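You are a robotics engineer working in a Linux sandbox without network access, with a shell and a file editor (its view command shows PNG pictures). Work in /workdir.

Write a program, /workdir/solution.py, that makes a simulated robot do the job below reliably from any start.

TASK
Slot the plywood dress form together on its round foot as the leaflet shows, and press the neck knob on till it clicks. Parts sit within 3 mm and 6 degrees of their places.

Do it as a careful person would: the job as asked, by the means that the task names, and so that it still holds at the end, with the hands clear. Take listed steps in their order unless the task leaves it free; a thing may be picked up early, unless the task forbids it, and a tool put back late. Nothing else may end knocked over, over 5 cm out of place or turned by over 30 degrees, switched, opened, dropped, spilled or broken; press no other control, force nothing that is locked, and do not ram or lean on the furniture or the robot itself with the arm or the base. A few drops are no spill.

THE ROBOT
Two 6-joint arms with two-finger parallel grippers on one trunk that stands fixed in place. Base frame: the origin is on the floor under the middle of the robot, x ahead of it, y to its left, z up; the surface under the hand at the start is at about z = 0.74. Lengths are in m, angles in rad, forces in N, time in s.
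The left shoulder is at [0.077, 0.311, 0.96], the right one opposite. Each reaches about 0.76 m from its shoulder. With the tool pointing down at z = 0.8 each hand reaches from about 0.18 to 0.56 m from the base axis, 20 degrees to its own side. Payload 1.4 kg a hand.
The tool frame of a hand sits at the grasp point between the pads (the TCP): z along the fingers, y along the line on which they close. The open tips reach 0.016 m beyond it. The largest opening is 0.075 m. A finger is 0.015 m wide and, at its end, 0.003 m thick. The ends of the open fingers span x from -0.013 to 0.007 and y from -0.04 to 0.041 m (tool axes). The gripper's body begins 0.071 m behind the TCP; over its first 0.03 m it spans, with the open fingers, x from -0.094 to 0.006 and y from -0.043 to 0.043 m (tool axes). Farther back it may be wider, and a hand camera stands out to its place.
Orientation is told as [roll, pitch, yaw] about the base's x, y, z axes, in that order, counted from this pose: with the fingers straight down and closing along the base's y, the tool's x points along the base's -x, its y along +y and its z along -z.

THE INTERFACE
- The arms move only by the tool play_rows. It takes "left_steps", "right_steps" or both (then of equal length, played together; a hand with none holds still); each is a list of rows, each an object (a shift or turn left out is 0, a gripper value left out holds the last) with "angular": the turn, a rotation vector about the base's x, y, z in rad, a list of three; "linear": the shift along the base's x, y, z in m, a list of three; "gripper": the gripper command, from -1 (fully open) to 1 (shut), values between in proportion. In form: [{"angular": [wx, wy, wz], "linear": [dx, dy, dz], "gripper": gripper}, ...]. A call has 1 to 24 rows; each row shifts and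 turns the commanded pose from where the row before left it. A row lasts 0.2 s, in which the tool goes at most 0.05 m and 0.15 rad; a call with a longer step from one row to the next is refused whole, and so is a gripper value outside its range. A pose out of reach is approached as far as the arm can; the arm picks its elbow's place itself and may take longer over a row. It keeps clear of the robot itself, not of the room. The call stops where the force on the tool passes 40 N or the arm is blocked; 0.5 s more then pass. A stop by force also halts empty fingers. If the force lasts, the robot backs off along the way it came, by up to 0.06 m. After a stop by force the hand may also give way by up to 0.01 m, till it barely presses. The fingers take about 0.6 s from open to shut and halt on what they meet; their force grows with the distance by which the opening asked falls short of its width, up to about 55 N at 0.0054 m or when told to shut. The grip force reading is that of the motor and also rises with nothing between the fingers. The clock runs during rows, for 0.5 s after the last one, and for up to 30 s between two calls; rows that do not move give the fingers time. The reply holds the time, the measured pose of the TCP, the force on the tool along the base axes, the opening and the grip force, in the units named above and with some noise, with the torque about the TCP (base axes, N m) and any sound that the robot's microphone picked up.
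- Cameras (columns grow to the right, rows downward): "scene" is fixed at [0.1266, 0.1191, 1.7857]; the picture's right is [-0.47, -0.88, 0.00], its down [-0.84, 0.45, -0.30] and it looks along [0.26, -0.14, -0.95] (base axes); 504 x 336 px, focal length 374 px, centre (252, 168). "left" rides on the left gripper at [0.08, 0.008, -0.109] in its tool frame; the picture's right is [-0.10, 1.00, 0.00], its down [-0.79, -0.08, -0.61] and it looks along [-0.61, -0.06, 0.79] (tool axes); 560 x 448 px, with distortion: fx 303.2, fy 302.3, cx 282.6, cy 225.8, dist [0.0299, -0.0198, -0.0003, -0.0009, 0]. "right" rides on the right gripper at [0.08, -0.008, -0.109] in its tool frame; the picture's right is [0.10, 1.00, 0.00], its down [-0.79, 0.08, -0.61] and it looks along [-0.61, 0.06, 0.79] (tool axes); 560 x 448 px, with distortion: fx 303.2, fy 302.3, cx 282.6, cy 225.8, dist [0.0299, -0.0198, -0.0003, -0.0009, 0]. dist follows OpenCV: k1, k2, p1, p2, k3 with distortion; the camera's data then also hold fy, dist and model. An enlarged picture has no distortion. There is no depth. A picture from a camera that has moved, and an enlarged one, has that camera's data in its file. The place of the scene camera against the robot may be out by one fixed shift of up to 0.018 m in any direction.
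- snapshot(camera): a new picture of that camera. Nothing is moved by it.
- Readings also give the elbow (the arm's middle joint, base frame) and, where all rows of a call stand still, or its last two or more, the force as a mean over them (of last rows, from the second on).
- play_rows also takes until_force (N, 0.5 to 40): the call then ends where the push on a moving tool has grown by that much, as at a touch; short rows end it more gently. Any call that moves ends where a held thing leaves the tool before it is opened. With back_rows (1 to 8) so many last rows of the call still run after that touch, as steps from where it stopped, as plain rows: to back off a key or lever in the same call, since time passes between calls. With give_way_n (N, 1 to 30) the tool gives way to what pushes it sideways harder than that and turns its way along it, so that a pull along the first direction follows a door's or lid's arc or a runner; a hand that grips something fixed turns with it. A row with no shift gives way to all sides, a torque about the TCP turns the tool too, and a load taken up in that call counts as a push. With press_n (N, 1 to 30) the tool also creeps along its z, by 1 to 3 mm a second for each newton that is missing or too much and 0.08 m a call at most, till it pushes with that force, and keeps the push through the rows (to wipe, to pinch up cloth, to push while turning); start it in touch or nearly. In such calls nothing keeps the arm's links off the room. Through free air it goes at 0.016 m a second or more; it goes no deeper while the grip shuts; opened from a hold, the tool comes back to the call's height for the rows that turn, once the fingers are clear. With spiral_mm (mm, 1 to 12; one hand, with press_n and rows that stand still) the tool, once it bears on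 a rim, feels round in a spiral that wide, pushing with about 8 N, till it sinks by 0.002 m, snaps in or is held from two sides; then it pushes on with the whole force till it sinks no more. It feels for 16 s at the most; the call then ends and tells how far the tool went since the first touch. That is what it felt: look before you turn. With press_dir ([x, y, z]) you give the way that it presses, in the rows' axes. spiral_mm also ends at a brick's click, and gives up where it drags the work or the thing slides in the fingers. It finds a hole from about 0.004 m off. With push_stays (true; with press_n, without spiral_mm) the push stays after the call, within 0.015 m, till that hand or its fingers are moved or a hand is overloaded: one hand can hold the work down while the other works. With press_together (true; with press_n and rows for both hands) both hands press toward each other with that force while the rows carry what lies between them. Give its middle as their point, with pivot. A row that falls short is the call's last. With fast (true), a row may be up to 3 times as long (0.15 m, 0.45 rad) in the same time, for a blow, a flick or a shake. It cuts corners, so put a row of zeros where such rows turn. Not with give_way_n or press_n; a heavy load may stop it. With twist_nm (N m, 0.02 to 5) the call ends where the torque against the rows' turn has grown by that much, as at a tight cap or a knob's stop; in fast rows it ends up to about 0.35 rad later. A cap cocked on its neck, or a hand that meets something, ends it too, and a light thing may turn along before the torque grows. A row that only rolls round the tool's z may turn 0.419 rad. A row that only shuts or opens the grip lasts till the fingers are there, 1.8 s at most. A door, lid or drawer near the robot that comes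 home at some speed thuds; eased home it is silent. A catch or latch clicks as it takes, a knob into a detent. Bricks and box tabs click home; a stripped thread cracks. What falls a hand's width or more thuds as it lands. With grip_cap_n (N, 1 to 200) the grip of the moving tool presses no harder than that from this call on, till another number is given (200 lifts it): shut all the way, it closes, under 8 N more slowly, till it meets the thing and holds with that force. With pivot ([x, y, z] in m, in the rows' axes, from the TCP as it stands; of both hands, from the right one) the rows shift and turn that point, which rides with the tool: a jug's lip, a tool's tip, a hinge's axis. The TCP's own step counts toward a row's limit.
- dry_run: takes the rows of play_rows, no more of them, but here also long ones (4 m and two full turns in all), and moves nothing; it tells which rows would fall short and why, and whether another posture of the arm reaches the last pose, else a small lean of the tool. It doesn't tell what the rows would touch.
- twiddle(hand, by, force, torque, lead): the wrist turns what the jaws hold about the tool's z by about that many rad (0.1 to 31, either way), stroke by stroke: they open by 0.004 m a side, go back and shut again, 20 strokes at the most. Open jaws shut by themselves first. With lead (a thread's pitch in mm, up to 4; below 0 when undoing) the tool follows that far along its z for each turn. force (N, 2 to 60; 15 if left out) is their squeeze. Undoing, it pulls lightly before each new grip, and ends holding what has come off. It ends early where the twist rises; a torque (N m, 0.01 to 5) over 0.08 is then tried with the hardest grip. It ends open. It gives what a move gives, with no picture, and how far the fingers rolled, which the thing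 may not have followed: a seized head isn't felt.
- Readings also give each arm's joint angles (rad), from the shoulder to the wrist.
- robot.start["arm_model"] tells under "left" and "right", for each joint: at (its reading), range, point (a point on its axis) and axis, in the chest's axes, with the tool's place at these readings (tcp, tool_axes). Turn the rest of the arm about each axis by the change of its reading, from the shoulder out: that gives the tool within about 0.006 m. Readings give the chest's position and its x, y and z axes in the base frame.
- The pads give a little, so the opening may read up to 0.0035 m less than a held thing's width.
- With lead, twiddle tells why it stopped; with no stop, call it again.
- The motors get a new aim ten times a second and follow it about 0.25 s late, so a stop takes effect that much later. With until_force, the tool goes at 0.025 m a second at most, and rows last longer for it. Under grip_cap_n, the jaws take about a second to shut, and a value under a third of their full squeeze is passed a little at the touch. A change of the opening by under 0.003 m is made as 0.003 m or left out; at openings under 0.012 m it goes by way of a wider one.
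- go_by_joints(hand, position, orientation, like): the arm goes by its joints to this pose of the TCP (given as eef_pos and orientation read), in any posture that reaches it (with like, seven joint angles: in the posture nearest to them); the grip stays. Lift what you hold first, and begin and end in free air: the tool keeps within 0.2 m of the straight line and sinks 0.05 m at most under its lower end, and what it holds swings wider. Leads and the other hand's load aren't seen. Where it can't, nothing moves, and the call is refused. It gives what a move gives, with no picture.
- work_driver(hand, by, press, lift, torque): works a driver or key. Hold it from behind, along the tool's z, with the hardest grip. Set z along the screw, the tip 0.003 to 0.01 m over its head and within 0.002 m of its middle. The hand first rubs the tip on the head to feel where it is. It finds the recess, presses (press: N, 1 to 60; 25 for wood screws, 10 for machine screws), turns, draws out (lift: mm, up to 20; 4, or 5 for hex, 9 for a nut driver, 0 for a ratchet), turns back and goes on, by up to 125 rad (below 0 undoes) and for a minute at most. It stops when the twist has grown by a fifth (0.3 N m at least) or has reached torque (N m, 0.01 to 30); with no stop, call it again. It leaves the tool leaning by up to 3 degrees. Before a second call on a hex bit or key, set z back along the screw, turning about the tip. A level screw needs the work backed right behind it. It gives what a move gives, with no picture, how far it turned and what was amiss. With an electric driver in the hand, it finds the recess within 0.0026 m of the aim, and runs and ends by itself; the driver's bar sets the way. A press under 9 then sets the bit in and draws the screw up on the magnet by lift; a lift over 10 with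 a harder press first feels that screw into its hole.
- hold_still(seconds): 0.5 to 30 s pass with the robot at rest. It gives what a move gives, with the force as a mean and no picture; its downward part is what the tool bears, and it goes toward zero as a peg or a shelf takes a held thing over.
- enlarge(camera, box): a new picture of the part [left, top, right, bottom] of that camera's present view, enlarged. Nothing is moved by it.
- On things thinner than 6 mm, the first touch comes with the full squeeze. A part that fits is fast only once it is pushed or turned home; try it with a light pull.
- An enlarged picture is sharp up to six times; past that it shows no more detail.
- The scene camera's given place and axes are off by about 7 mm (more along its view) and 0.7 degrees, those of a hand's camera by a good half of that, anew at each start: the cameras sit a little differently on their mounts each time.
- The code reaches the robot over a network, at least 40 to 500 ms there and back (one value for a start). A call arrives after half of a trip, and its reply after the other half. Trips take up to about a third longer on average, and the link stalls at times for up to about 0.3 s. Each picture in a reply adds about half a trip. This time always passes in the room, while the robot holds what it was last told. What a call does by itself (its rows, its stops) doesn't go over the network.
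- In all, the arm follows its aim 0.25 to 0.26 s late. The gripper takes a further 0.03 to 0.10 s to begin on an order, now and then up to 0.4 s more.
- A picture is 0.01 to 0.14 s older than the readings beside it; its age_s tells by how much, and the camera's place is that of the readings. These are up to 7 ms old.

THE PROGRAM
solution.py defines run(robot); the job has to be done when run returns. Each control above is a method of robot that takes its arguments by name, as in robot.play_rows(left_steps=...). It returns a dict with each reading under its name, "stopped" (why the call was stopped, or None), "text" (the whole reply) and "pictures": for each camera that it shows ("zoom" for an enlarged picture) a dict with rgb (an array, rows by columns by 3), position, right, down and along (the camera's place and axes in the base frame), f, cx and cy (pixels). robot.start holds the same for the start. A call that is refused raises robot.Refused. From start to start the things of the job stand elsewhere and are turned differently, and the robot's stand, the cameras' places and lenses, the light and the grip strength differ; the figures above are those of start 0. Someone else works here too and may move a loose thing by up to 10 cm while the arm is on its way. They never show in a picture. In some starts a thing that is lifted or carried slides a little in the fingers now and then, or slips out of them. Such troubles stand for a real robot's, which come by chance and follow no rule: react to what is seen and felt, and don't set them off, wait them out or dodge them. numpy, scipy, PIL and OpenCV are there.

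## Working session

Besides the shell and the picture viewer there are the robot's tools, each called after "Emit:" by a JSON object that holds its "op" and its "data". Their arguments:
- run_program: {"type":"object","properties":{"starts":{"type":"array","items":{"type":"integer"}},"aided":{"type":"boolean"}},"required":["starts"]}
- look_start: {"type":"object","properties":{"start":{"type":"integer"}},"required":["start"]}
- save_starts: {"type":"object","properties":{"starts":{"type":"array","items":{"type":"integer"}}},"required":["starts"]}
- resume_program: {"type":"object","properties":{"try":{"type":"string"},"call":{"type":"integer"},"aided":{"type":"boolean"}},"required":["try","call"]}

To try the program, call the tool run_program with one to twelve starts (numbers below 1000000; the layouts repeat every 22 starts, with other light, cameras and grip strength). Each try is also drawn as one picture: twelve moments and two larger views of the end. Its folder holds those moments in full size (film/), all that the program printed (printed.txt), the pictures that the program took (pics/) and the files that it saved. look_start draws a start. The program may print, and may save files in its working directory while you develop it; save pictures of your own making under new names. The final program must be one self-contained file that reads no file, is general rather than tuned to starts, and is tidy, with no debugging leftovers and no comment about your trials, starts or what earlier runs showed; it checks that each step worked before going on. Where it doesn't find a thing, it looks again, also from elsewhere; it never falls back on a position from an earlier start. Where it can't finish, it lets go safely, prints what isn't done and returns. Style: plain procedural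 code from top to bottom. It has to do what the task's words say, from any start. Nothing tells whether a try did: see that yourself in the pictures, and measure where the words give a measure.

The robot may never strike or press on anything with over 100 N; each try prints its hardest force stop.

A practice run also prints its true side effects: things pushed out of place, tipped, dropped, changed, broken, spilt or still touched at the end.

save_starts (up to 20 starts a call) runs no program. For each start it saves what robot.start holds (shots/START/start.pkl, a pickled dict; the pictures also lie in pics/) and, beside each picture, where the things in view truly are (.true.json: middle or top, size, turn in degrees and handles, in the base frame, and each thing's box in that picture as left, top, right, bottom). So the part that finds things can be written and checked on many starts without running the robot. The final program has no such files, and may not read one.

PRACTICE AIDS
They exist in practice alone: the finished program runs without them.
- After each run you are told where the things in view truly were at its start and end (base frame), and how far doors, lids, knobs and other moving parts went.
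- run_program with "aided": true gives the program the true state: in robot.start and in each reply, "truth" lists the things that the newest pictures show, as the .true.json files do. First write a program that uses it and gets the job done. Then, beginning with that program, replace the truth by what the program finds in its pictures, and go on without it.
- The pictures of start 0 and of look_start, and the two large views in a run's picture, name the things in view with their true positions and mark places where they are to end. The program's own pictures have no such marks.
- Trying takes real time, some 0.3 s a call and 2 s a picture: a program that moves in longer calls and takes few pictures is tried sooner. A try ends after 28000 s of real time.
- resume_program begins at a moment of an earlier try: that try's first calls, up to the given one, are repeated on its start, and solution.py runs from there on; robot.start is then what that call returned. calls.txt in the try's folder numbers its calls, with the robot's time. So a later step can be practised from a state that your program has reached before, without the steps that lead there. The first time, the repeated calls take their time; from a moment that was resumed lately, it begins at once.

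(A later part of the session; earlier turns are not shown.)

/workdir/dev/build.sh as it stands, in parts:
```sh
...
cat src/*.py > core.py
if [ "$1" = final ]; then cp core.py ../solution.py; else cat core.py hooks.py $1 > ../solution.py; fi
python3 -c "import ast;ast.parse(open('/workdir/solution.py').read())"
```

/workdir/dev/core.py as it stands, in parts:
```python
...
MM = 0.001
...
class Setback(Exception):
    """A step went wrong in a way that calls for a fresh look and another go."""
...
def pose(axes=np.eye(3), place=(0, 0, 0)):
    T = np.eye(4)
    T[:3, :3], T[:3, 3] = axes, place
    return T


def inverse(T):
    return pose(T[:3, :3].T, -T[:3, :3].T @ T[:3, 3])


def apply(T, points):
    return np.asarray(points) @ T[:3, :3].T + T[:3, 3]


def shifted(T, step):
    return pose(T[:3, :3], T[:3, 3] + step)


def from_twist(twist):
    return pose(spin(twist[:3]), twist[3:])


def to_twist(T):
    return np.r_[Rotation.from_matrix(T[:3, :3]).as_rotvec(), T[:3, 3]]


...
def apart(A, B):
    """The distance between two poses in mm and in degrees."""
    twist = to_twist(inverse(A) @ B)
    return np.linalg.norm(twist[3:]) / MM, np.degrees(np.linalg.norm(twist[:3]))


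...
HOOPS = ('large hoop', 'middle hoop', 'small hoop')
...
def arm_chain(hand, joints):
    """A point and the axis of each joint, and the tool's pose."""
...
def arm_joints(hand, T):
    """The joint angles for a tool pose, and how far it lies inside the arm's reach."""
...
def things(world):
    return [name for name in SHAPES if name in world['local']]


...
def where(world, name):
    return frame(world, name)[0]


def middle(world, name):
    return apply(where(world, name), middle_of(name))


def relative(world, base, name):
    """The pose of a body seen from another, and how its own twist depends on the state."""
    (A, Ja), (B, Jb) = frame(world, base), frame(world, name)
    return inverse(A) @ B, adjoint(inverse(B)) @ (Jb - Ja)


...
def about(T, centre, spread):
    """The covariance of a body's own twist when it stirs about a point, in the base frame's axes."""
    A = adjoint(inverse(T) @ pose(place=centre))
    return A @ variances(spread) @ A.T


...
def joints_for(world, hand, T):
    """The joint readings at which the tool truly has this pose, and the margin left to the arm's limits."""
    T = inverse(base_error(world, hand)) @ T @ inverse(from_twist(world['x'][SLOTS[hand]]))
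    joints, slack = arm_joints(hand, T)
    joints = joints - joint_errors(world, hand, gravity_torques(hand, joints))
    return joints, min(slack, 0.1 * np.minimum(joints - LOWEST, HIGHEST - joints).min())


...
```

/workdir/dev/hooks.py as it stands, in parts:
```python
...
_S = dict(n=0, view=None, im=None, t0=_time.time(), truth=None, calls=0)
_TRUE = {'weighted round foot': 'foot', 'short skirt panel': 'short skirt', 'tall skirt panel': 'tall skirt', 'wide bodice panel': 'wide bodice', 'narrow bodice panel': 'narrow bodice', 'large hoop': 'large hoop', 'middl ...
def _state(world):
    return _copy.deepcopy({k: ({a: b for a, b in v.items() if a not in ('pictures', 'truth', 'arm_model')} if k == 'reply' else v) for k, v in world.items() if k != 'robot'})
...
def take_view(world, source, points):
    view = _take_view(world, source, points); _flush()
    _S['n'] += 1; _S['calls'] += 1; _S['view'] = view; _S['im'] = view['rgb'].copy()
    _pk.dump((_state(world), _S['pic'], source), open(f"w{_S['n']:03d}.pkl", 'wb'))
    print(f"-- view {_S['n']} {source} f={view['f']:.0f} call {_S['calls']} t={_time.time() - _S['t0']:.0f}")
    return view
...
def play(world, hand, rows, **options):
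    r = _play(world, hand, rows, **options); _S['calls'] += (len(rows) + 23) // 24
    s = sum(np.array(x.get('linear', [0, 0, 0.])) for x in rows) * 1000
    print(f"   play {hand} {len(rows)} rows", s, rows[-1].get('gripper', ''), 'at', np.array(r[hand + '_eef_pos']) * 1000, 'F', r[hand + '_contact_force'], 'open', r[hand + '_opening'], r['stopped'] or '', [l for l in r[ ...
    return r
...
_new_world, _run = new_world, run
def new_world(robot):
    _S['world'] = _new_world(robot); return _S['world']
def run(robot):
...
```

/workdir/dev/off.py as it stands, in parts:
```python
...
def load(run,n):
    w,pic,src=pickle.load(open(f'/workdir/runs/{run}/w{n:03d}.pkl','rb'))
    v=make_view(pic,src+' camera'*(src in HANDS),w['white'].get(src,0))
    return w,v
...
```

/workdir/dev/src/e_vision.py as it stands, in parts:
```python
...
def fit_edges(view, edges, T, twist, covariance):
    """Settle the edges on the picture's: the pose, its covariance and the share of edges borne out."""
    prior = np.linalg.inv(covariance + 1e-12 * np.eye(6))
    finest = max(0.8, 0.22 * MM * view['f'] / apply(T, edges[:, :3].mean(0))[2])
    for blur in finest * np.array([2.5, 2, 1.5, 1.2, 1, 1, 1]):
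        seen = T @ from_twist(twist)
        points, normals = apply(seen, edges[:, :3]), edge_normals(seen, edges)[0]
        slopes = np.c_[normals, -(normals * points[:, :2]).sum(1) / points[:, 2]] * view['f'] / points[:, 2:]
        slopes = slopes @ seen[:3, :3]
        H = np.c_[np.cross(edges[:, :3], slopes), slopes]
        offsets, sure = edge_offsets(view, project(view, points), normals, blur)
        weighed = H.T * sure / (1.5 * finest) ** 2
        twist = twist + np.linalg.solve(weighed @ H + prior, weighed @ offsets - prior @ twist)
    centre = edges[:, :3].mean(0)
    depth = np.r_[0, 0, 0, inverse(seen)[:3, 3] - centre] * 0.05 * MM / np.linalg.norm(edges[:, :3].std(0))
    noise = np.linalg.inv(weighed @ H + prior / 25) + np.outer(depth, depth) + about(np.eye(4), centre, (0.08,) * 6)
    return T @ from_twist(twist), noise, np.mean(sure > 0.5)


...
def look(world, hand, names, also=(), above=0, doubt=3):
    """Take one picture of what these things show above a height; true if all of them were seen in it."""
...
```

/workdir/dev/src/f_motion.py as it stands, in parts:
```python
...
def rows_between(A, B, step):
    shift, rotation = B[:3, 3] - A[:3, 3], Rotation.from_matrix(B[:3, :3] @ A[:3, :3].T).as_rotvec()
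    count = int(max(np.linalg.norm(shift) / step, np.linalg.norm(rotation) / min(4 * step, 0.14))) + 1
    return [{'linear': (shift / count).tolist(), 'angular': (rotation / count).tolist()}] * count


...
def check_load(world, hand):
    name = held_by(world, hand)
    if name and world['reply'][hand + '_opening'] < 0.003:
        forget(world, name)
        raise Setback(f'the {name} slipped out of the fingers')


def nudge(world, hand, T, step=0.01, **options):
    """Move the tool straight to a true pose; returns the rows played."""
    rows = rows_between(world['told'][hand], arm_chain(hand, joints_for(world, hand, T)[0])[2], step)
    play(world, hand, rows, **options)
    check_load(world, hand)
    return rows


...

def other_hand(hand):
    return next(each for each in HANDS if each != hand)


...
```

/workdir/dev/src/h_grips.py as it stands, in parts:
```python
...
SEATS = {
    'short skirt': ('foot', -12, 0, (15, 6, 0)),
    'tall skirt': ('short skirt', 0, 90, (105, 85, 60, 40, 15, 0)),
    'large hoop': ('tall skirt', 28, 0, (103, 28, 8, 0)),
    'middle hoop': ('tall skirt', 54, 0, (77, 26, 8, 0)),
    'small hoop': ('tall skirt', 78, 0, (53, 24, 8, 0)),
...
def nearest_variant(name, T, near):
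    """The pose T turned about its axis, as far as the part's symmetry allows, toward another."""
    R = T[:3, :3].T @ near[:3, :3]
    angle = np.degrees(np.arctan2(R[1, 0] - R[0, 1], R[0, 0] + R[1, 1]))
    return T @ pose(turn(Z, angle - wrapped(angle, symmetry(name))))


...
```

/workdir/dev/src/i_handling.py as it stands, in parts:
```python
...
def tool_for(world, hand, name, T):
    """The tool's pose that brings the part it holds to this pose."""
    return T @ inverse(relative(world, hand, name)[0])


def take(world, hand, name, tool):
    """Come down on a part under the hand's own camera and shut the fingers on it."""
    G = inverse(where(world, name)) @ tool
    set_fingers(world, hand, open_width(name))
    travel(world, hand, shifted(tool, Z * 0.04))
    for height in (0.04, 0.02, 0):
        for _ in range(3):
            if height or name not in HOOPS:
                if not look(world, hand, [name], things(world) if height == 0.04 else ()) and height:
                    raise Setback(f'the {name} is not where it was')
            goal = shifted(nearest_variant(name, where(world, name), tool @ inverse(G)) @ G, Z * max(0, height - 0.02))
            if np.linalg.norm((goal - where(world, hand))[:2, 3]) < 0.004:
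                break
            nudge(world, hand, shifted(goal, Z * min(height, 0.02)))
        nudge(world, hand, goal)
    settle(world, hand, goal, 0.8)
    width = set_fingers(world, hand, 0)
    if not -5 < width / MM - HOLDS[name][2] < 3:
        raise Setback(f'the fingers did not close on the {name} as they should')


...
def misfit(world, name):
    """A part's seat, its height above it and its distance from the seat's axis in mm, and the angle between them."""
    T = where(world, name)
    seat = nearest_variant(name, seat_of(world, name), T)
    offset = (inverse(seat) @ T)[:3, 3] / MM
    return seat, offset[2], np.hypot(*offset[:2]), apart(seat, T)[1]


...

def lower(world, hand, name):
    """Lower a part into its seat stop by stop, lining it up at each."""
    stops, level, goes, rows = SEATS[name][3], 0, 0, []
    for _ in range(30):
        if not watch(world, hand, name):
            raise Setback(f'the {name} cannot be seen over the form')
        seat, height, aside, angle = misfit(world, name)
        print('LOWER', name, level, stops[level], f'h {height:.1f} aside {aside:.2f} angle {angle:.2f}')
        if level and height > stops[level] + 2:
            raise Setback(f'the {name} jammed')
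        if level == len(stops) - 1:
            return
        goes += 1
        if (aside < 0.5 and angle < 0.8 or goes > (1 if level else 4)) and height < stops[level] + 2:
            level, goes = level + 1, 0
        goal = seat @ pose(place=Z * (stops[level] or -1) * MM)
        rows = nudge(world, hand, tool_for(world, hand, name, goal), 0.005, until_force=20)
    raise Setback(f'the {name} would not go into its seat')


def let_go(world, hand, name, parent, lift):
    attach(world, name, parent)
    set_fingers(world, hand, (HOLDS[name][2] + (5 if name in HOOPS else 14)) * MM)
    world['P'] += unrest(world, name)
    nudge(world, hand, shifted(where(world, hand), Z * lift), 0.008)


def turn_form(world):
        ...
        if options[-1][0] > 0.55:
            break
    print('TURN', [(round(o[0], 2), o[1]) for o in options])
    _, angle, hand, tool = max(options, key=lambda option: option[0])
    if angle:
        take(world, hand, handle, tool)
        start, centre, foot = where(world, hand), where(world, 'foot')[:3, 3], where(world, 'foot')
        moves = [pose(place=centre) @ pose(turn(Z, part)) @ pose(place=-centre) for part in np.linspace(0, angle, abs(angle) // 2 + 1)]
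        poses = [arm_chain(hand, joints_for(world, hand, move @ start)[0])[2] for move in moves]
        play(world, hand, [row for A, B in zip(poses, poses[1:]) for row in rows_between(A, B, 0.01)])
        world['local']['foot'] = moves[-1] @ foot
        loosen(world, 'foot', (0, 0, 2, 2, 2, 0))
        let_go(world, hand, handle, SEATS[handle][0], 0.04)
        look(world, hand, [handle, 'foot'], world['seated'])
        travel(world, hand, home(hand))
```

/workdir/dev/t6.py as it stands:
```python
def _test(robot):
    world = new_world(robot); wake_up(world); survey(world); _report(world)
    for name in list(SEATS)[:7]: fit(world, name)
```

Emit:
{"op": "run_program", "data": {"starts": [0]}}

```text
start 0: the program ran to its end; ended at 102 s after 73 calls; force stops 0; side effects: none; picture: runs/011_start0/film.png
truly, at the start (base frame, m): weighted round foot middle [0.468, 0.033, 0.751], turned 66.0 degrees; short skirt panel middle [0.46, 0.295, 0.799], turned -95.0 degrees; tall skirt panel middle [0.615, 0.282, 0.811], turned -95.0 degrees; wide bodice panel middle [0.544, 0.338, 0.792], turned -95.0 degrees; narrow bodice panel middle [0.536, 0.237, 0.78], turned -95.0 degrees; large hoop middle [0.615, -0.211, 0.758], turned -91.0 degrees; middle hoop middle [0.474, -0.261, 0.758], turned -91.0 degrees; small hoop middle [0.505, -0.134, 0.758], turned -91.0 degrees; neck knob middle [0.547, -0.323, 0.761], turned -170.0 degrees; cardboard base middle [0.566, -0.428, 0.745], turned 91.0 degrees; dress panel board middle [0.52, 0.29, 0.75], turned -95.0 degrees; dress hoop board middle [0.545, -0.2, 0.748], turned -91.0 degrees
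truly, at the end (base frame, m): weighted round foot middle [0.468, 0.033, 0.751], turned 66.0 degrees; short skirt panel middle [0.46, 0.295, 0.799], turned -95.0 degrees; tall skirt panel middle [0.615, 0.282, 0.811], turned -95.0 degrees; wide bodice panel middle [0.544, 0.338, 0.792], turned -95.0 degrees; narrow bodice panel middle [0.536, 0.237, 0.78], turned -95.0 degrees; large hoop middle [0.615, -0.211, 0.758], turned -91.0 degrees; middle hoop middle [0.474, -0.261, 0.758], turned -91.0 degrees; small hoop middle [0.505, -0.134, 0.758], turned -91.0 degrees; neck knob middle [0.547, -0.323, 0.761], turned -170.0 degrees; dress panel board middle [0.52, 0.29, 0.75], turned -95.0 degrees; cardboard base middle [0.566, -0.428, 0.745], turned 91.0 degrees; dress hoop board middle [0.545, -0.2, 0.748], turned -91.0 degrees; dress form leaflet middle [0.81, 0.019, 0.873], turned -91.0 degrees
   play left 6 rows [ 29.6  -42.64   3.84]  at [291.3 422.2 991.9] F [2.5, 1.1, 1.9] open 0.0751   
   play right 6 rows [30.3  42.44 30.44]  at [ 291.2 -421.5  991.7] F [2.4, -2.5, 2.3] open 0.0751   
   play left 21 rows [ 131.03 -272.64  -88.03]  at [421.9 149.  907. ] F [0.5, 0.7, 0.6] open 0.0751   
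views 0 calls 3 real 26 sim 9.8
```

```bash
cd /workdir; cat > /tmp/d6.py <<'E'
import sys; sys.path.insert(0,'/workdir/dev')
from off import *
L=pickle.load(open('/workdir/runs/011_start0/L.pkl','rb'))
T0=L[0][2]; c=np.zeros(3); q0=arm_joints('left',T0)[0]
for tag,d,T,F,t in L:
    c=c+d
    qc=arm_joints('left',shifted(T0,c*MM))[0]
    print(f'{tag:6}',c,(T[:3,3]-T0[:3,3])*1000-c,((arm_joints('left',T)[0]-qc)*1000).round(1),F)
E
python3 /tmp/d6.py
```

```text
zero   [0. 0. 0.] [0. 0. 0.] [0. 0. 0. 0. 0. 0.] [0.7, 1.1, 0.2]
zero   [0. 0. 0.] [ 0.   0.  -0.1] [ 0.   0.2  0.3 -0.4  0.   0. ] [0.1, 0.1, 0.5]
zero   [0. 0. 0.] [ 0.   0.  -0.1] [ 0.   0.2  0.3 -0.4  0.   0. ] [0.1, 0.2, 0.2]
zero   [0. 0. 0.] [-0.1  0.  -0.1] [ 0.1 -0.2  0.6 -0.5  0.1  0.1] [1.0, -0.2, -0.1]
zero   [0. 0. 0.] [-0.1  0.  -0.2] [ 0.1 -0.   0.9 -0.9  0.1  0.1] [0.2, -0.6, 1.1]
zero   [0. 0. 0.] [-0.1  0.  -0.2] [ 0.1 -0.   0.9 -0.9  0.1  0.1] [0.0, -1.3, -0.3]
hold   [0. 0. 0.] [-0.1  0.  -0.2] [-0.1  0.6 -0.3  0.8 -0.7 -0.9] [0.4, -0.1, -0.6]
hold   [0. 0. 0.] [-0.2  0.  -0.3] [ 0.   0.4  0.3  0.3 -0.6 -0.8] [-0.5, 0.1, 0.5]
hold   [0. 0. 0.] [-0.2 -0.1 -0.3] [ 0.3  0.5  0.2  0.3 -0.4 -0.6] [-0.2, 0.7, 1.0]
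hold   [0. 0. 0.] [-0.2 -0.1 -0.3] [ 0.3  0.5  0.2  0.3 -0.4 -0.6] [0.6, 0.8, 1.3]
hold   [0. 0. 0.] [-0.3 -0.1 -0.4] [ 0.4  0.4  0.8 -0.2 -0.3 -0.5] [-0.1, 0.0, -0.5]
hold   [0. 0. 0.] [-0.3 -0.1 -0.4] [ 0.4  0.4  0.8 -0.2 -0.3 -0.5] [1.1, 0.3, 1.6]
down   [ 0.  0. -1.] [ 0.6 -0.3 -0.4] [-0.1  2.   0.6 -4.6 -0.8 -0.8] [0.4, 0.2, 1.4]
down   [ 0.  0. -2.] [ 0.8 -0.6 -0.7] [ 1.   3.6  0.2 -5.9  1.2  1.6] [-0.1, 0.4, 1.0]
down   [ 0.  0. -3.] [ 1.6  0.2 -0.5] [-1.9  3.8  0.3 -8.1  0.6  1. ] [3.6, -0.7, 0.7]
down   [ 0.  0. -4.] [ 0.2 -0.5 -1.2] [ 0.9  2.4  3.7 -8.2 -0.1  0. ] [0.2, -0.1, 0.3]
down   [ 0.  0. -5.] [ 0.7 -0.4 -1.1] [ 0.5  3.8  1.8 -7.6  0.9  1.2] [-0.5, 0.0, 0.5]
down   [ 0.  0. -6.] [ 0.7 -1.  -1. ] [ 2.3  4.5  0.7 -7.2  2.1  2.5] [0.8, 0.2, 0.4]
down   [ 0.  0. -7.] [ 0.7 -0.9 -0. ] [ 2.   2.5 -1.6 -2.9  1.9  2.3] [0.5, 1.2, 0.7]
down   [ 0.  0. -8.] [ 0.4 -0.9 -1.3] [ 2.3  3.9  2.6 -8.6  2.1  2.6] [1.5, -0.2, 0.6]
down   [ 0.  0. -9.] [ 1.1 -0.7 -0.4] [ 0.9  4.3 -1.9 -4.5  1.2  1.5] [0.1, 0.0, 0.3]
down   [  0.   0. -10.] [ 0.9 -0.7 -1.1] [ 1.2  5.   0.5 -7.6  1.3  1.7] [0.7, 0.1, 1.8]
down   [  0.   0. -11.] [ 1.4 -1.2 -1. ] [  2.    6.1  -0.1 -10.1   1.8   2.4] [3.7, -1.4, 0.7]
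down   [  0.   0. -12.] [ 1.3 -0.7 -0.4] [ 0.7  5.  -2.7 -4.4  1.   1.3] [0.3, 0.5, 0.9]
fwd    [  0.5   0.  -12. ] [ 1.  -0.6 -0.9] [ 0.8  4.8 -0.2 -6.6  1.1  1.4] [-0.9, 0.1, 1.2]
fwd    [  1.   0. -12.] [ 0.7 -0.6 -0.9] [ 1.6  3.8  0.9 -6.9  2.9  3.5] [-1.3, -0.3, 0.0]
fwd    [  1.5   0.  -12. ] [ 0.2 -0.5 -0.9] [ 1.9  2.   3.  -7.1  3.1  3.8] [0.1, -0.7, 0.3]
fwd    [  2.   0. -12.] [-0.7 -0.5 -2.6] [ 3.1  4.8  4.6 -6.6  4.1  4.5] [-0.2, -0.2, 0.6]
fwd    [  2.5   0.  -12. ] [-1.2 -0.5 -2.6] [ 3.7  3.1  6.5 -6.8  4.5  4.9] [-1.1, 0.4, -1.0]
fwd    [  3.   0. -12.] [-1.6 -0.5 -2.6] [ 4.1  1.8  8.  -7.   4.8  5.3] [-1.0, -0.1, -0.1]
fwd    [  3.5   0.  -12. ] [-1.6 -0.1 -3.8] [  3.    3.6  11.4 -12.1   4.    4.4] [-1.0, 0.3, -0.1]
fwd    [  4.   0. -12.] [-2.1 -0.1 -3.8] [  3.5   1.9  13.3 -12.4   4.4   4.8] [-0.3, -0.1, -0.2]
back   [  3.5   0.  -12. ] [-1.6 -0.1 -3.8] [  3.    3.6  11.4 -12.1   4.    4.4] [-0.8, 0.1, 0.0]
back   [  3.   0. -12.] [-1.2 -0.2 -3.7] [  2.8   4.9   9.5 -11.5   3.9   4.3] [-0.2, 0.7, -0.5]
back   [  2.5   0.  -12. ] [-0.6 -0.3 -3.7] [  2.4   7.    7.1 -11.3   3.6   4. ] [-0.6, -0.1, -0.9]
back   [  2.   0. -12.] [-0.3 -1.  -3.9] [  3.6   9.4   5.3 -11.8   3.1   3.4] [-0.1, -0.4, -0.4]
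back   [  1.5   0.  -12. ] [ 0.3 -0.8 -3.8] [  2.3  10.9   3.1 -11.2   2.3   2.4] [0.8, -0.2, -0.4]
back   [  1.   0. -12.] [ 0.7 -0.8 -3.9] [  1.8  12.5   1.9 -11.4   2.    2. ] [0.4, 0.1, 0.1]
back   [  0.5   0.  -12. ] [ 0.9 -0.1 -3.8] [  0.   12.    2.  -11.1   2.1   2.2] [-1.4, -0.1, -0.5]
back   [  0.   0. -12.] [ 0.8 -0.7 -3.8] [  1.4  12.5   1.4 -11.    1.7   1.7] [1.6, 0.0, 0.7]
left   [  0.    0.5 -12. ] [ 0.4 -0.6 -3.5] [ 1.6 10.5  2.4 -9.9  1.8  1.9] [0.9, -0.5, -0.3]
left   [  0.   1. -12.] [ 0.4 -1.  -3.5] [ 2.8 11.   1.8 -9.9  2.6  2.7] [0.9, -0.9, -0.6]
left   [  0.    1.5 -12. ] [ 0.7 -0.7 -3.6] [  1.6  11.8   1.4 -10.2   1.8   1.8] [1.1, -0.2, -0.2]
left   [  0.   2. -12.] [ 0.7 -1.3 -3.6] [  3.3  12.6   0.5 -10.2   3.    3.2] [-0.1, -0.6, -0.9]
left   [  0.    2.5 -12. ] [ 0.3 -0.9 -3.8] [  2.6  11.1   3.1 -11.3   2.5   2.6] [0.8, -0.7, -0.4]
left   [  0.   3. -12.] [ 0.2 -1.4 -3.8] [  4.2  11.4   2.7 -11.3   3.5   3.8] [2.0, -1.1, -0.1]
left   [  0.    3.5 -12. ] [ 0.2 -1.9 -3.9] [  5.7  12.3   2.2 -11.7   4.5   4.9] [0.6, -0.8, -0.3]
left   [  0.   4. -12.] [ 0.4 -1.9 -3.9] [  7.   12.9   1.7 -11.9   8.7   7.4] [0.6, -0.3, 1.3]
right  [  0.    3.5 -12. ] [ 0.5 -1.4 -3.8] [  5.4  12.3   1.8 -11.4   7.6   6.2] [-0.4, -0.8, 0.7]
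right  [  0.   3. -12.] [ 0.5 -1.1 -3.8] [  4.   12.    2.1 -11.4   5.4   3.7] [1.0, -1.0, 0.6]
right  [  0.    2.5 -12. ] [ 0.4 -0.6 -3.8] [  2.7  11.    3.2 -11.4   4.5   2.7] [1.0, -1.1, -0.2]
right  [  0.   2. -12.] [ 0.2 -0.8 -3.5] [  3.5  10.    3.  -10.2   5.1   3.3] [1.1, 0.4, 0.1]
right  [  0.    1.5 -12. ] [ 0.3 -0.2 -3.6] [  1.6   9.7   3.7 -10.6   3.8   1.9] [-0.4, 0.5, -0.5]
right  [  0.   1. -12.] [ 0.1 -0.3 -3.5] [  0.6   9.1   3.9 -10.   -0.1  -0.4] [0.1, 0.7, -0.6]
right  [  0.    0.5 -12. ] [-0.5 -0.5 -3.7] [  1.9   7.7   6.3 -11.1   0.7   0.6] [0.3, 0.8, -0.7]
right  [  0.   0. -12.] [-0.4  0.1 -3.7] [  0.    7.3   6.9 -11.1  -0.5  -0.8] [0.1, -0.7, -1.1]
updown [ 0.  0. -7.] [-1.1 -0.3 -6.8] [  2.1  12.6  13.  -19.7   1.    0.6] [-0.4, 1.0, -0.7]
updown [  0.   0. -12.] [ 1.  -0.4 -0.8] [ 0.1  3.3  2.1 -9.5  0.6  1. ] [-0.1, -0.2, 0.8]
updown [ 0.  0. -7.] [-0.3  0.  -6. ] [  0.7  12.8   9.8 -17.7   1.3   1.1] [-0.8, 0.3, -1.5]
updown [  0.   0. -12.] [ 0.6 -0.5 -0.8] [ 0.9  3.2  1.2 -6.4  1.2  1.5] [0.6, 0.3, 0.0]
updown [ 0.  0. -7.] [-0.1 -0.3 -5.6] [  1.3  12.6   8.8 -17.5   1.7   1.6] [-0.7, -1.0, -0.3]
updown [  0.   0. -12.] [ 0.3 -0.9 -1. ] [ 2.5  3.1  2.2 -7.4  2.2  2.7] [-0.3, 0.5, 0.1]
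uf     [  0.   0. -13.] [ 0.8 -0.5 -1.7] [ 0.7  6.1  1.4 -8.5  1.1  1.3] [-0.3, -0.6, 0.8]
uf     [  0.   0. -14.] [ 0.8 -0.5 -0.7] [ 0.7  4.2 -1.  -4.3  1.1  1.3] [-1.1, -0.4, 0.8]
uf     [  0.   0. -15.] [ 0.6 -1.2 -0.7] [ 3.   4.  -0.1 -5.9  2.5  3.1] [-1.2, 0.6, 1.3]
uf     [  0.   0. -16.] [ 0.9 -1.2 -0.8] [ 2.6  5.2 -1.1 -6.2  2.3  2.8] [4.2, -1.5, 0.5]
uf     [  0.   0. -17.] [ 1.1 -1.7 -0.8] [ 3.8  5.5 -0.3 -9.3  3.   3.8] [3.3, -0.6, 0.6]
uf     [  0.   0. -18.] [ 1.3 -0.6 -1. ] [  0.8   5.1   1.1 -10.3   2.4   3. ] [-0.6, -0.6, 0.1]
uf     [  0.   0. -19.] [ 0.5 -0.9 -0.9] [  2.2   2.7   3.3 -10.1   1.9   2.5] [-0.2, 0.2, 0.9]
uf     [  0.   0. -20.] [ 0.9 -0.8 -1.2] [ 1.4  5.   1.5 -9.6  1.5  1.9] [-0.3, -0.1, 0.2]
```

```bash
cd /workdir/dev; python3 -c "
import json,glob
f=sorted(glob.glob('/workdir/shots/1/pics/*scene.true.json'))[0]; d=json.load(open(f)); d=d if isinstance(d,list) else list(d.values())[0]
print(d[1]); print([x for x in d if 'knob' in x['name']])"
python3 - <<'E'
p='src/f_motion.py'; s=open(p).read()
old=s[s.index("def nudge("):s.index("def other_hand")]
new='''def aim_for(world, hand, T):
    """The reading at which the tool truly has this pose."""
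    return arm_chain(hand, joints_for(world, hand, T)[0])[2]


def nudge(world, hand, T, step=0.01, **options):
    """Move the tool straight to a true pose; returns the rows played."""
    rows = rows_between(world['told'][hand], aim_for(world, hand, T), step)
    play(world, hand, rows, **options)
    check_load(world, hand)
    return rows


def settle(world, hand, T, tolerance, point=np.zeros(3)):
    """Bring a point of the tool within so many mm of where this pose has it, always from above.

    Friction holds each joint short of its aim, but by the same amount after every descent.
    """
    for gain in (1, 1, 0.8, 0.8, 0.6, 0.6):
        told, aim = world['told'][hand], aim_for(world, hand, T)
        error = (apply(aim, point) - apply(told, point)) * [1, 1, 0.5] / MM
        if np.linalg.norm(error) < tolerance and apart(told, aim)[1] < 0.2 + tolerance:
            break
        aim = told @ from_twist(gain * to_twist(inverse(told) @ aim))
        over = shifted(aim, Z * 0.008)
        play(world, hand, rows_between(told, over, 0.01) + rows_between(over, aim, 0.003))
        check_load(world, hand)


'''
s=s.replace(old,new); open(p,'w').write(s)

p='src/e_vision.py'; s=open(p).read()
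s=s.replace("* 0.05 * MM / np.linalg.norm(edges[:, :3].std(0))","* 0.2 * MM / np.linalg.norm(edges[:, :3].std(0))").replace("about(np.eye(4), centre, (0.08,) * 6)","about(np.eye(4), centre, (0.2, 0.2, 0.2, 0.1, 0.1, 0.1))")
open(p,'w').write(s)

p='src/i_handling.py'; s=open(p).read()
old=s[s.index("    for height in (0.04, 0.02, 0):"):s.index("    width = set_fingers")]
new='''    for height in (0.02, 0):
        for _ in range(3):
            if not look(world, hand, [name], things(world) if height else ()):
                raise Setback(f'the {name} is not where it was')
            goal = shifted(nearest_variant(name, where(world, name), tool @ inverse(G)) @ G, Z * height)
            if np.linalg.norm((goal - where(world, hand))[:2, 3]) < 0.004:
                break
            settle(world, hand, shifted(goal, Z * 0.02), 1.5)
        nudge(world, hand, goal, 0.007)
    if name not in HOOPS and look(world, hand, [name]):
        goal = nearest_variant(name, where(world, name), tool @ inverse(G)) @ G
    settle(world, hand, goal, 1)
'''
s=s.replace(old,new)
old=s[s.index("def lower("):s.index("def let_go")]
new='''def lower(world, hand, name):
    """Lower a part into its seat stop by stop; where it jams, draw it back and line it up anew."""
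    stops, level, goes, jams, rows = SEATS[name][3], 0, 0, 0, []
    while jams < 6:
        if not watch(world, hand, name):
            raise Setback(f'the {name} cannot be seen over the form')
        seat, height, aside, angle = misfit(world, name)
        print('LOWER', name, level, stops[level], f'h {height:.1f} aside {aside:.2f} angle {angle:.2f}')
        if level and height > stops[level] + 2:
            play(world, hand, [{key: np.negative(value).tolist() for key, value in row.items()} for row in rows])
            level, goes, jams = level - 1, 0, jams + 1
            continue
        if level == len(stops) - 1:
            return
        goes += 1
        if (level or goes > 1) and aside < 0.6 and angle < 0.8 or goes > (1 if level else 4):
            level, goes = level + 1, 0
            goal = tool_for(world, hand, name, seat @ pose(place=Z * (stops[level] or -1) * MM))
            rows = nudge(world, hand, goal, 0.005, until_force=20)
        else:
            goal = tool_for(world, hand, name, seat @ pose(place=Z * stops[level] * MM))
            settle(world, hand, goal, 0.8 if level else 0.5, relative(world, hand, name)[0][:3, 3])
    raise Setback(f'the {name} would not go into its seat')


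'''
s=s.replace(old,new).replace("arm_chain(hand, joints_for(world, hand, move @ start)[0])[2]","aim_for(world, hand, move @ start)")
open(p,'w').write(s)
p='src/h_grips.py'; s=open(p).read()
s=s.replace("(15, 6, 0)","(15, 7, 0)"); open(p,'w').write(s)

p='hooks.py'; s=open(p).read()
s=s.replace("_pk.dump((_state(world), _S['pic'], source)","_pk.dump((dict(_state(world), truth=_S['truth']), _S['pic'], source)")
s=s.replace("""def new_world(robot):
    _S['world'] = _new_world(robot); return _S['world']""","""class _Proxy:
    def __init__(self, robot): self._r = robot
    def __getattr__(self, k):
        f = getattr(self._r, k)
        if k not in ('enlarge', 'snapshot'): return f
        def g(**kw):
            r = f(**kw); _S['truth'] = {_TRUE.get(t['name']): t for t in r.get('truth', [])}; return r
        return g
_watch = watch
def watch(world, hand, name):
    ok = _watch(world, hand, name); t = _S['truth']; base = SEATS[name][0]
    if t and name in t and base in t:
        d = np.array(t[name]['centre']) - t[base]['centre']; R = where(world, name)[:3, :3]
        print('   TRUE-ERR (part axes)', (middle(world, name) - middle(world, base) - d) @ R * 1000, 'true rel', d @ R * 1000, 'tilts', t[name]['tilt'], t[base]['tilt'])
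    return ok
def new_world(robot):
    _S['world'] = _new_world(_Proxy(robot)); return _S['world']""")
open(p,'w').write(s)
E
./build.sh t6.py
```

```text
Traceback (most recent call last):
  File "<string>", line 4, in <module>
    print(d[1]); print([x for x in d if 'knob' in x['name']])
          ~^^^
TypeError: 'float' object is not subscriptable
```

Emit:
{"op": "run_program", "data": {"starts": [0], "aided": true}}

```text
start 0: the program ran to its end; ended at 457 s after 259 calls; force stops 0; side effects: df skirt b is still touched; picture: runs/012_start0/film.png
truly, at the start (base frame, m): weighted round foot middle [0.468, 0.033, 0.751], turned 66.0 degrees; short skirt panel middle [0.46, 0.295, 0.799], turned -95.0 degrees; tall skirt panel middle [0.615, 0.282, 0.811], turned -95.0 degrees; wide bodice panel middle [0.544, 0.338, 0.792], turned -95.0 degrees; narrow bodice panel middle [0.536, 0.237, 0.78], turned -95.0 degrees; large hoop middle [0.615, -0.211, 0.758], turned -91.0 degrees; middle hoop middle [0.474, -0.261, 0.758], turned -91.0 degrees; small hoop middle [0.505, -0.134, 0.758], turned -91.0 degrees; neck knob middle [0.547, -0.323, 0.761], turned -170.0 degrees; cardboard base middle [0.566, -0.428, 0.745], turned 91.0 degrees; dress panel board middle [0.52, 0.29, 0.75], turned -95.0 degrees; dress hoop board middle [0.545, -0.2, 0.748], turned -91.0 degrees
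truly, at the end (base frame, m): weighted round foot middle [0.468, 0.032, 0.751], turned 76.0 degrees; short skirt panel middle [0.467, 0.033, 0.802], turned -104.0 degrees; tall skirt panel middle [0.466, 0.03, 0.861], turned 166.0 degrees; wide bodice panel middle [0.544, 0.338, 0.792], turned -95.0 degrees; narrow bodice panel middle [0.536, 0.237, 0.78], turned -95.0 degrees; large hoop middle [0.615, -0.211, 0.758], turned -91.0 degrees; middle hoop middle [0.474, -0.261, 0.758], turned -91.0 degrees; small hoop middle [0.505, -0.134, 0.758], turned -91.0 degrees; neck knob middle [0.547, -0.323, 0.761], turned -170.0 degrees; dress hoop board middle [0.545, -0.2, 0.748], turned -91.0 degrees; dress panel board middle [0.52, 0.29, 0.75], turned -95.0 degrees; dress form leaflet middle [0.81, 0.019, 0.873], turned -91.0 degrees
 share 0.49 off [-0.67 -0.16 -0.01] [ 0.09 -0.25  0.6 ]
   saw  foot d3 sup 0.97 col 0.98 share 0.36 off [ 0.04  0.   -0.09] [-0.26  0.07  0.08]
-- view 91 left f=449 call 250 t=260
   saw  tall skirt d3 sup 0.95 col 0.97 share 0.35 off [ 0.18 -0.11 -0.92] [0.21 0.06 0.06]
   MISS short skirt d3 sup 0.92 col 1.00 share 0.10 off [-0.63 -0.04  0.07] [-0.2   0.94  0.  ]
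   MISS short skirt d9 sup 1.00 col 1.00 share 0.17 off [-0.52  0.17  0.17] [-0.51  1.05  1.92]
   TRUE-ERR (part axes) [-1.25 -2.03  0.88] true rel [-0.11  0.55 38.  ] tilts 1 1
LOWER tall skirt 3 40 h 26.9 aside 1.99 angle 0.41
   play left 6 rows [ 1.39  1.67 13.1 ]  at [470.4  30.  907.9] F [-5.9, -1.7, 0.2] open 0.0248   
   play left 4 rows [-1.14 -0.39 -3.95]  at [469.2  28.4 907.9] F [1.0, 0.4, 2.0] open 0.0248   
   play left 4 rows [ 0.05  0.97 -3.16]  at [469.6  28.6 907.6] F [1.2, 0.3, 1.9] open 0.0248   
   play left 4 rows [-0.27  0.81 -2.92]  at [469.4  28.3 907.5] F [1.1, 0.5, 1.9] open 0.0248   
   play left 4 rows [-0.08  0.79 -2.13]  at [469.4  28.5 907.4] F [0.6, 0.9, 2.6] open 0.0248   
   play left 4 rows [-0.08  0.67 -2.07]  at [468.7  29.1 907.3] F [-0.9, 0.2, 3.2] open 0.0248   
-- view 92 right f=567 call 257 t=267
   saw  tall skirt d3 sup 0.86 col 0.65 share 0.68 off [ 0.03 -0.03 -0.06] [ 0.09 -0.98  1.04]
   saw  short skirt d3 sup 0.93 col 0.37 share 0.41 off [-0.2   0.54 -0.17] [-0.22  0.23 -0.49]
   saw  foot d3 sup 0.96 col 0.98 share 0.34 off [ 0.02 -0.01 -0.02] [-0.32 -0.23  0.09]
-- view 93 left f=373 call 258 t=268
   saw  tall skirt d3 sup 0.95 col 0.98 share 0.37 off [ 0.25 -0.1  -1.04] [0.15 0.22 0.04]
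   TRUE-ERR (part axes) [-0.87 -0.79  1.28] true rel [ 0.36 -3.22 57.  ] tilts 0 0
LOWER tall skirt 3 40 h 46.3 aside 4.08 angle 0.64
   play left 4 rows [-0.5  -0.65 17.61]  at [468.6  30.6 912.3] F [-0.1, -1.5, -2.3] open 0.0248   
Traceback (most recent call last):
  File "solution.py", line 1390, in run
    try: (_test if '_test' in globals() else _run)(robot)
         ~~~~~~~~~~~~~~~~~~~~~~~~~~~~~~~~~~~~~~~~~^^^^^^^
  File "solution.py", line 1395, in _test
    for name in list(SEATS)[:7]: fit(world, name)
                                 ~~~^^^^^^^^^^^^^
  File "solution.py", line 1306, in fit
    lower(world, hand, name)
    ~~~~~^^^^^^^^^^^^^^^^^^^
  File "solution.py", line 1250, in lower
    raise Setback(f'the {name} would not go into its seat')
<run_path>.Setback: the tall skirt would not go into its seat

views 93 calls 259 real 269 sim 456.6
```

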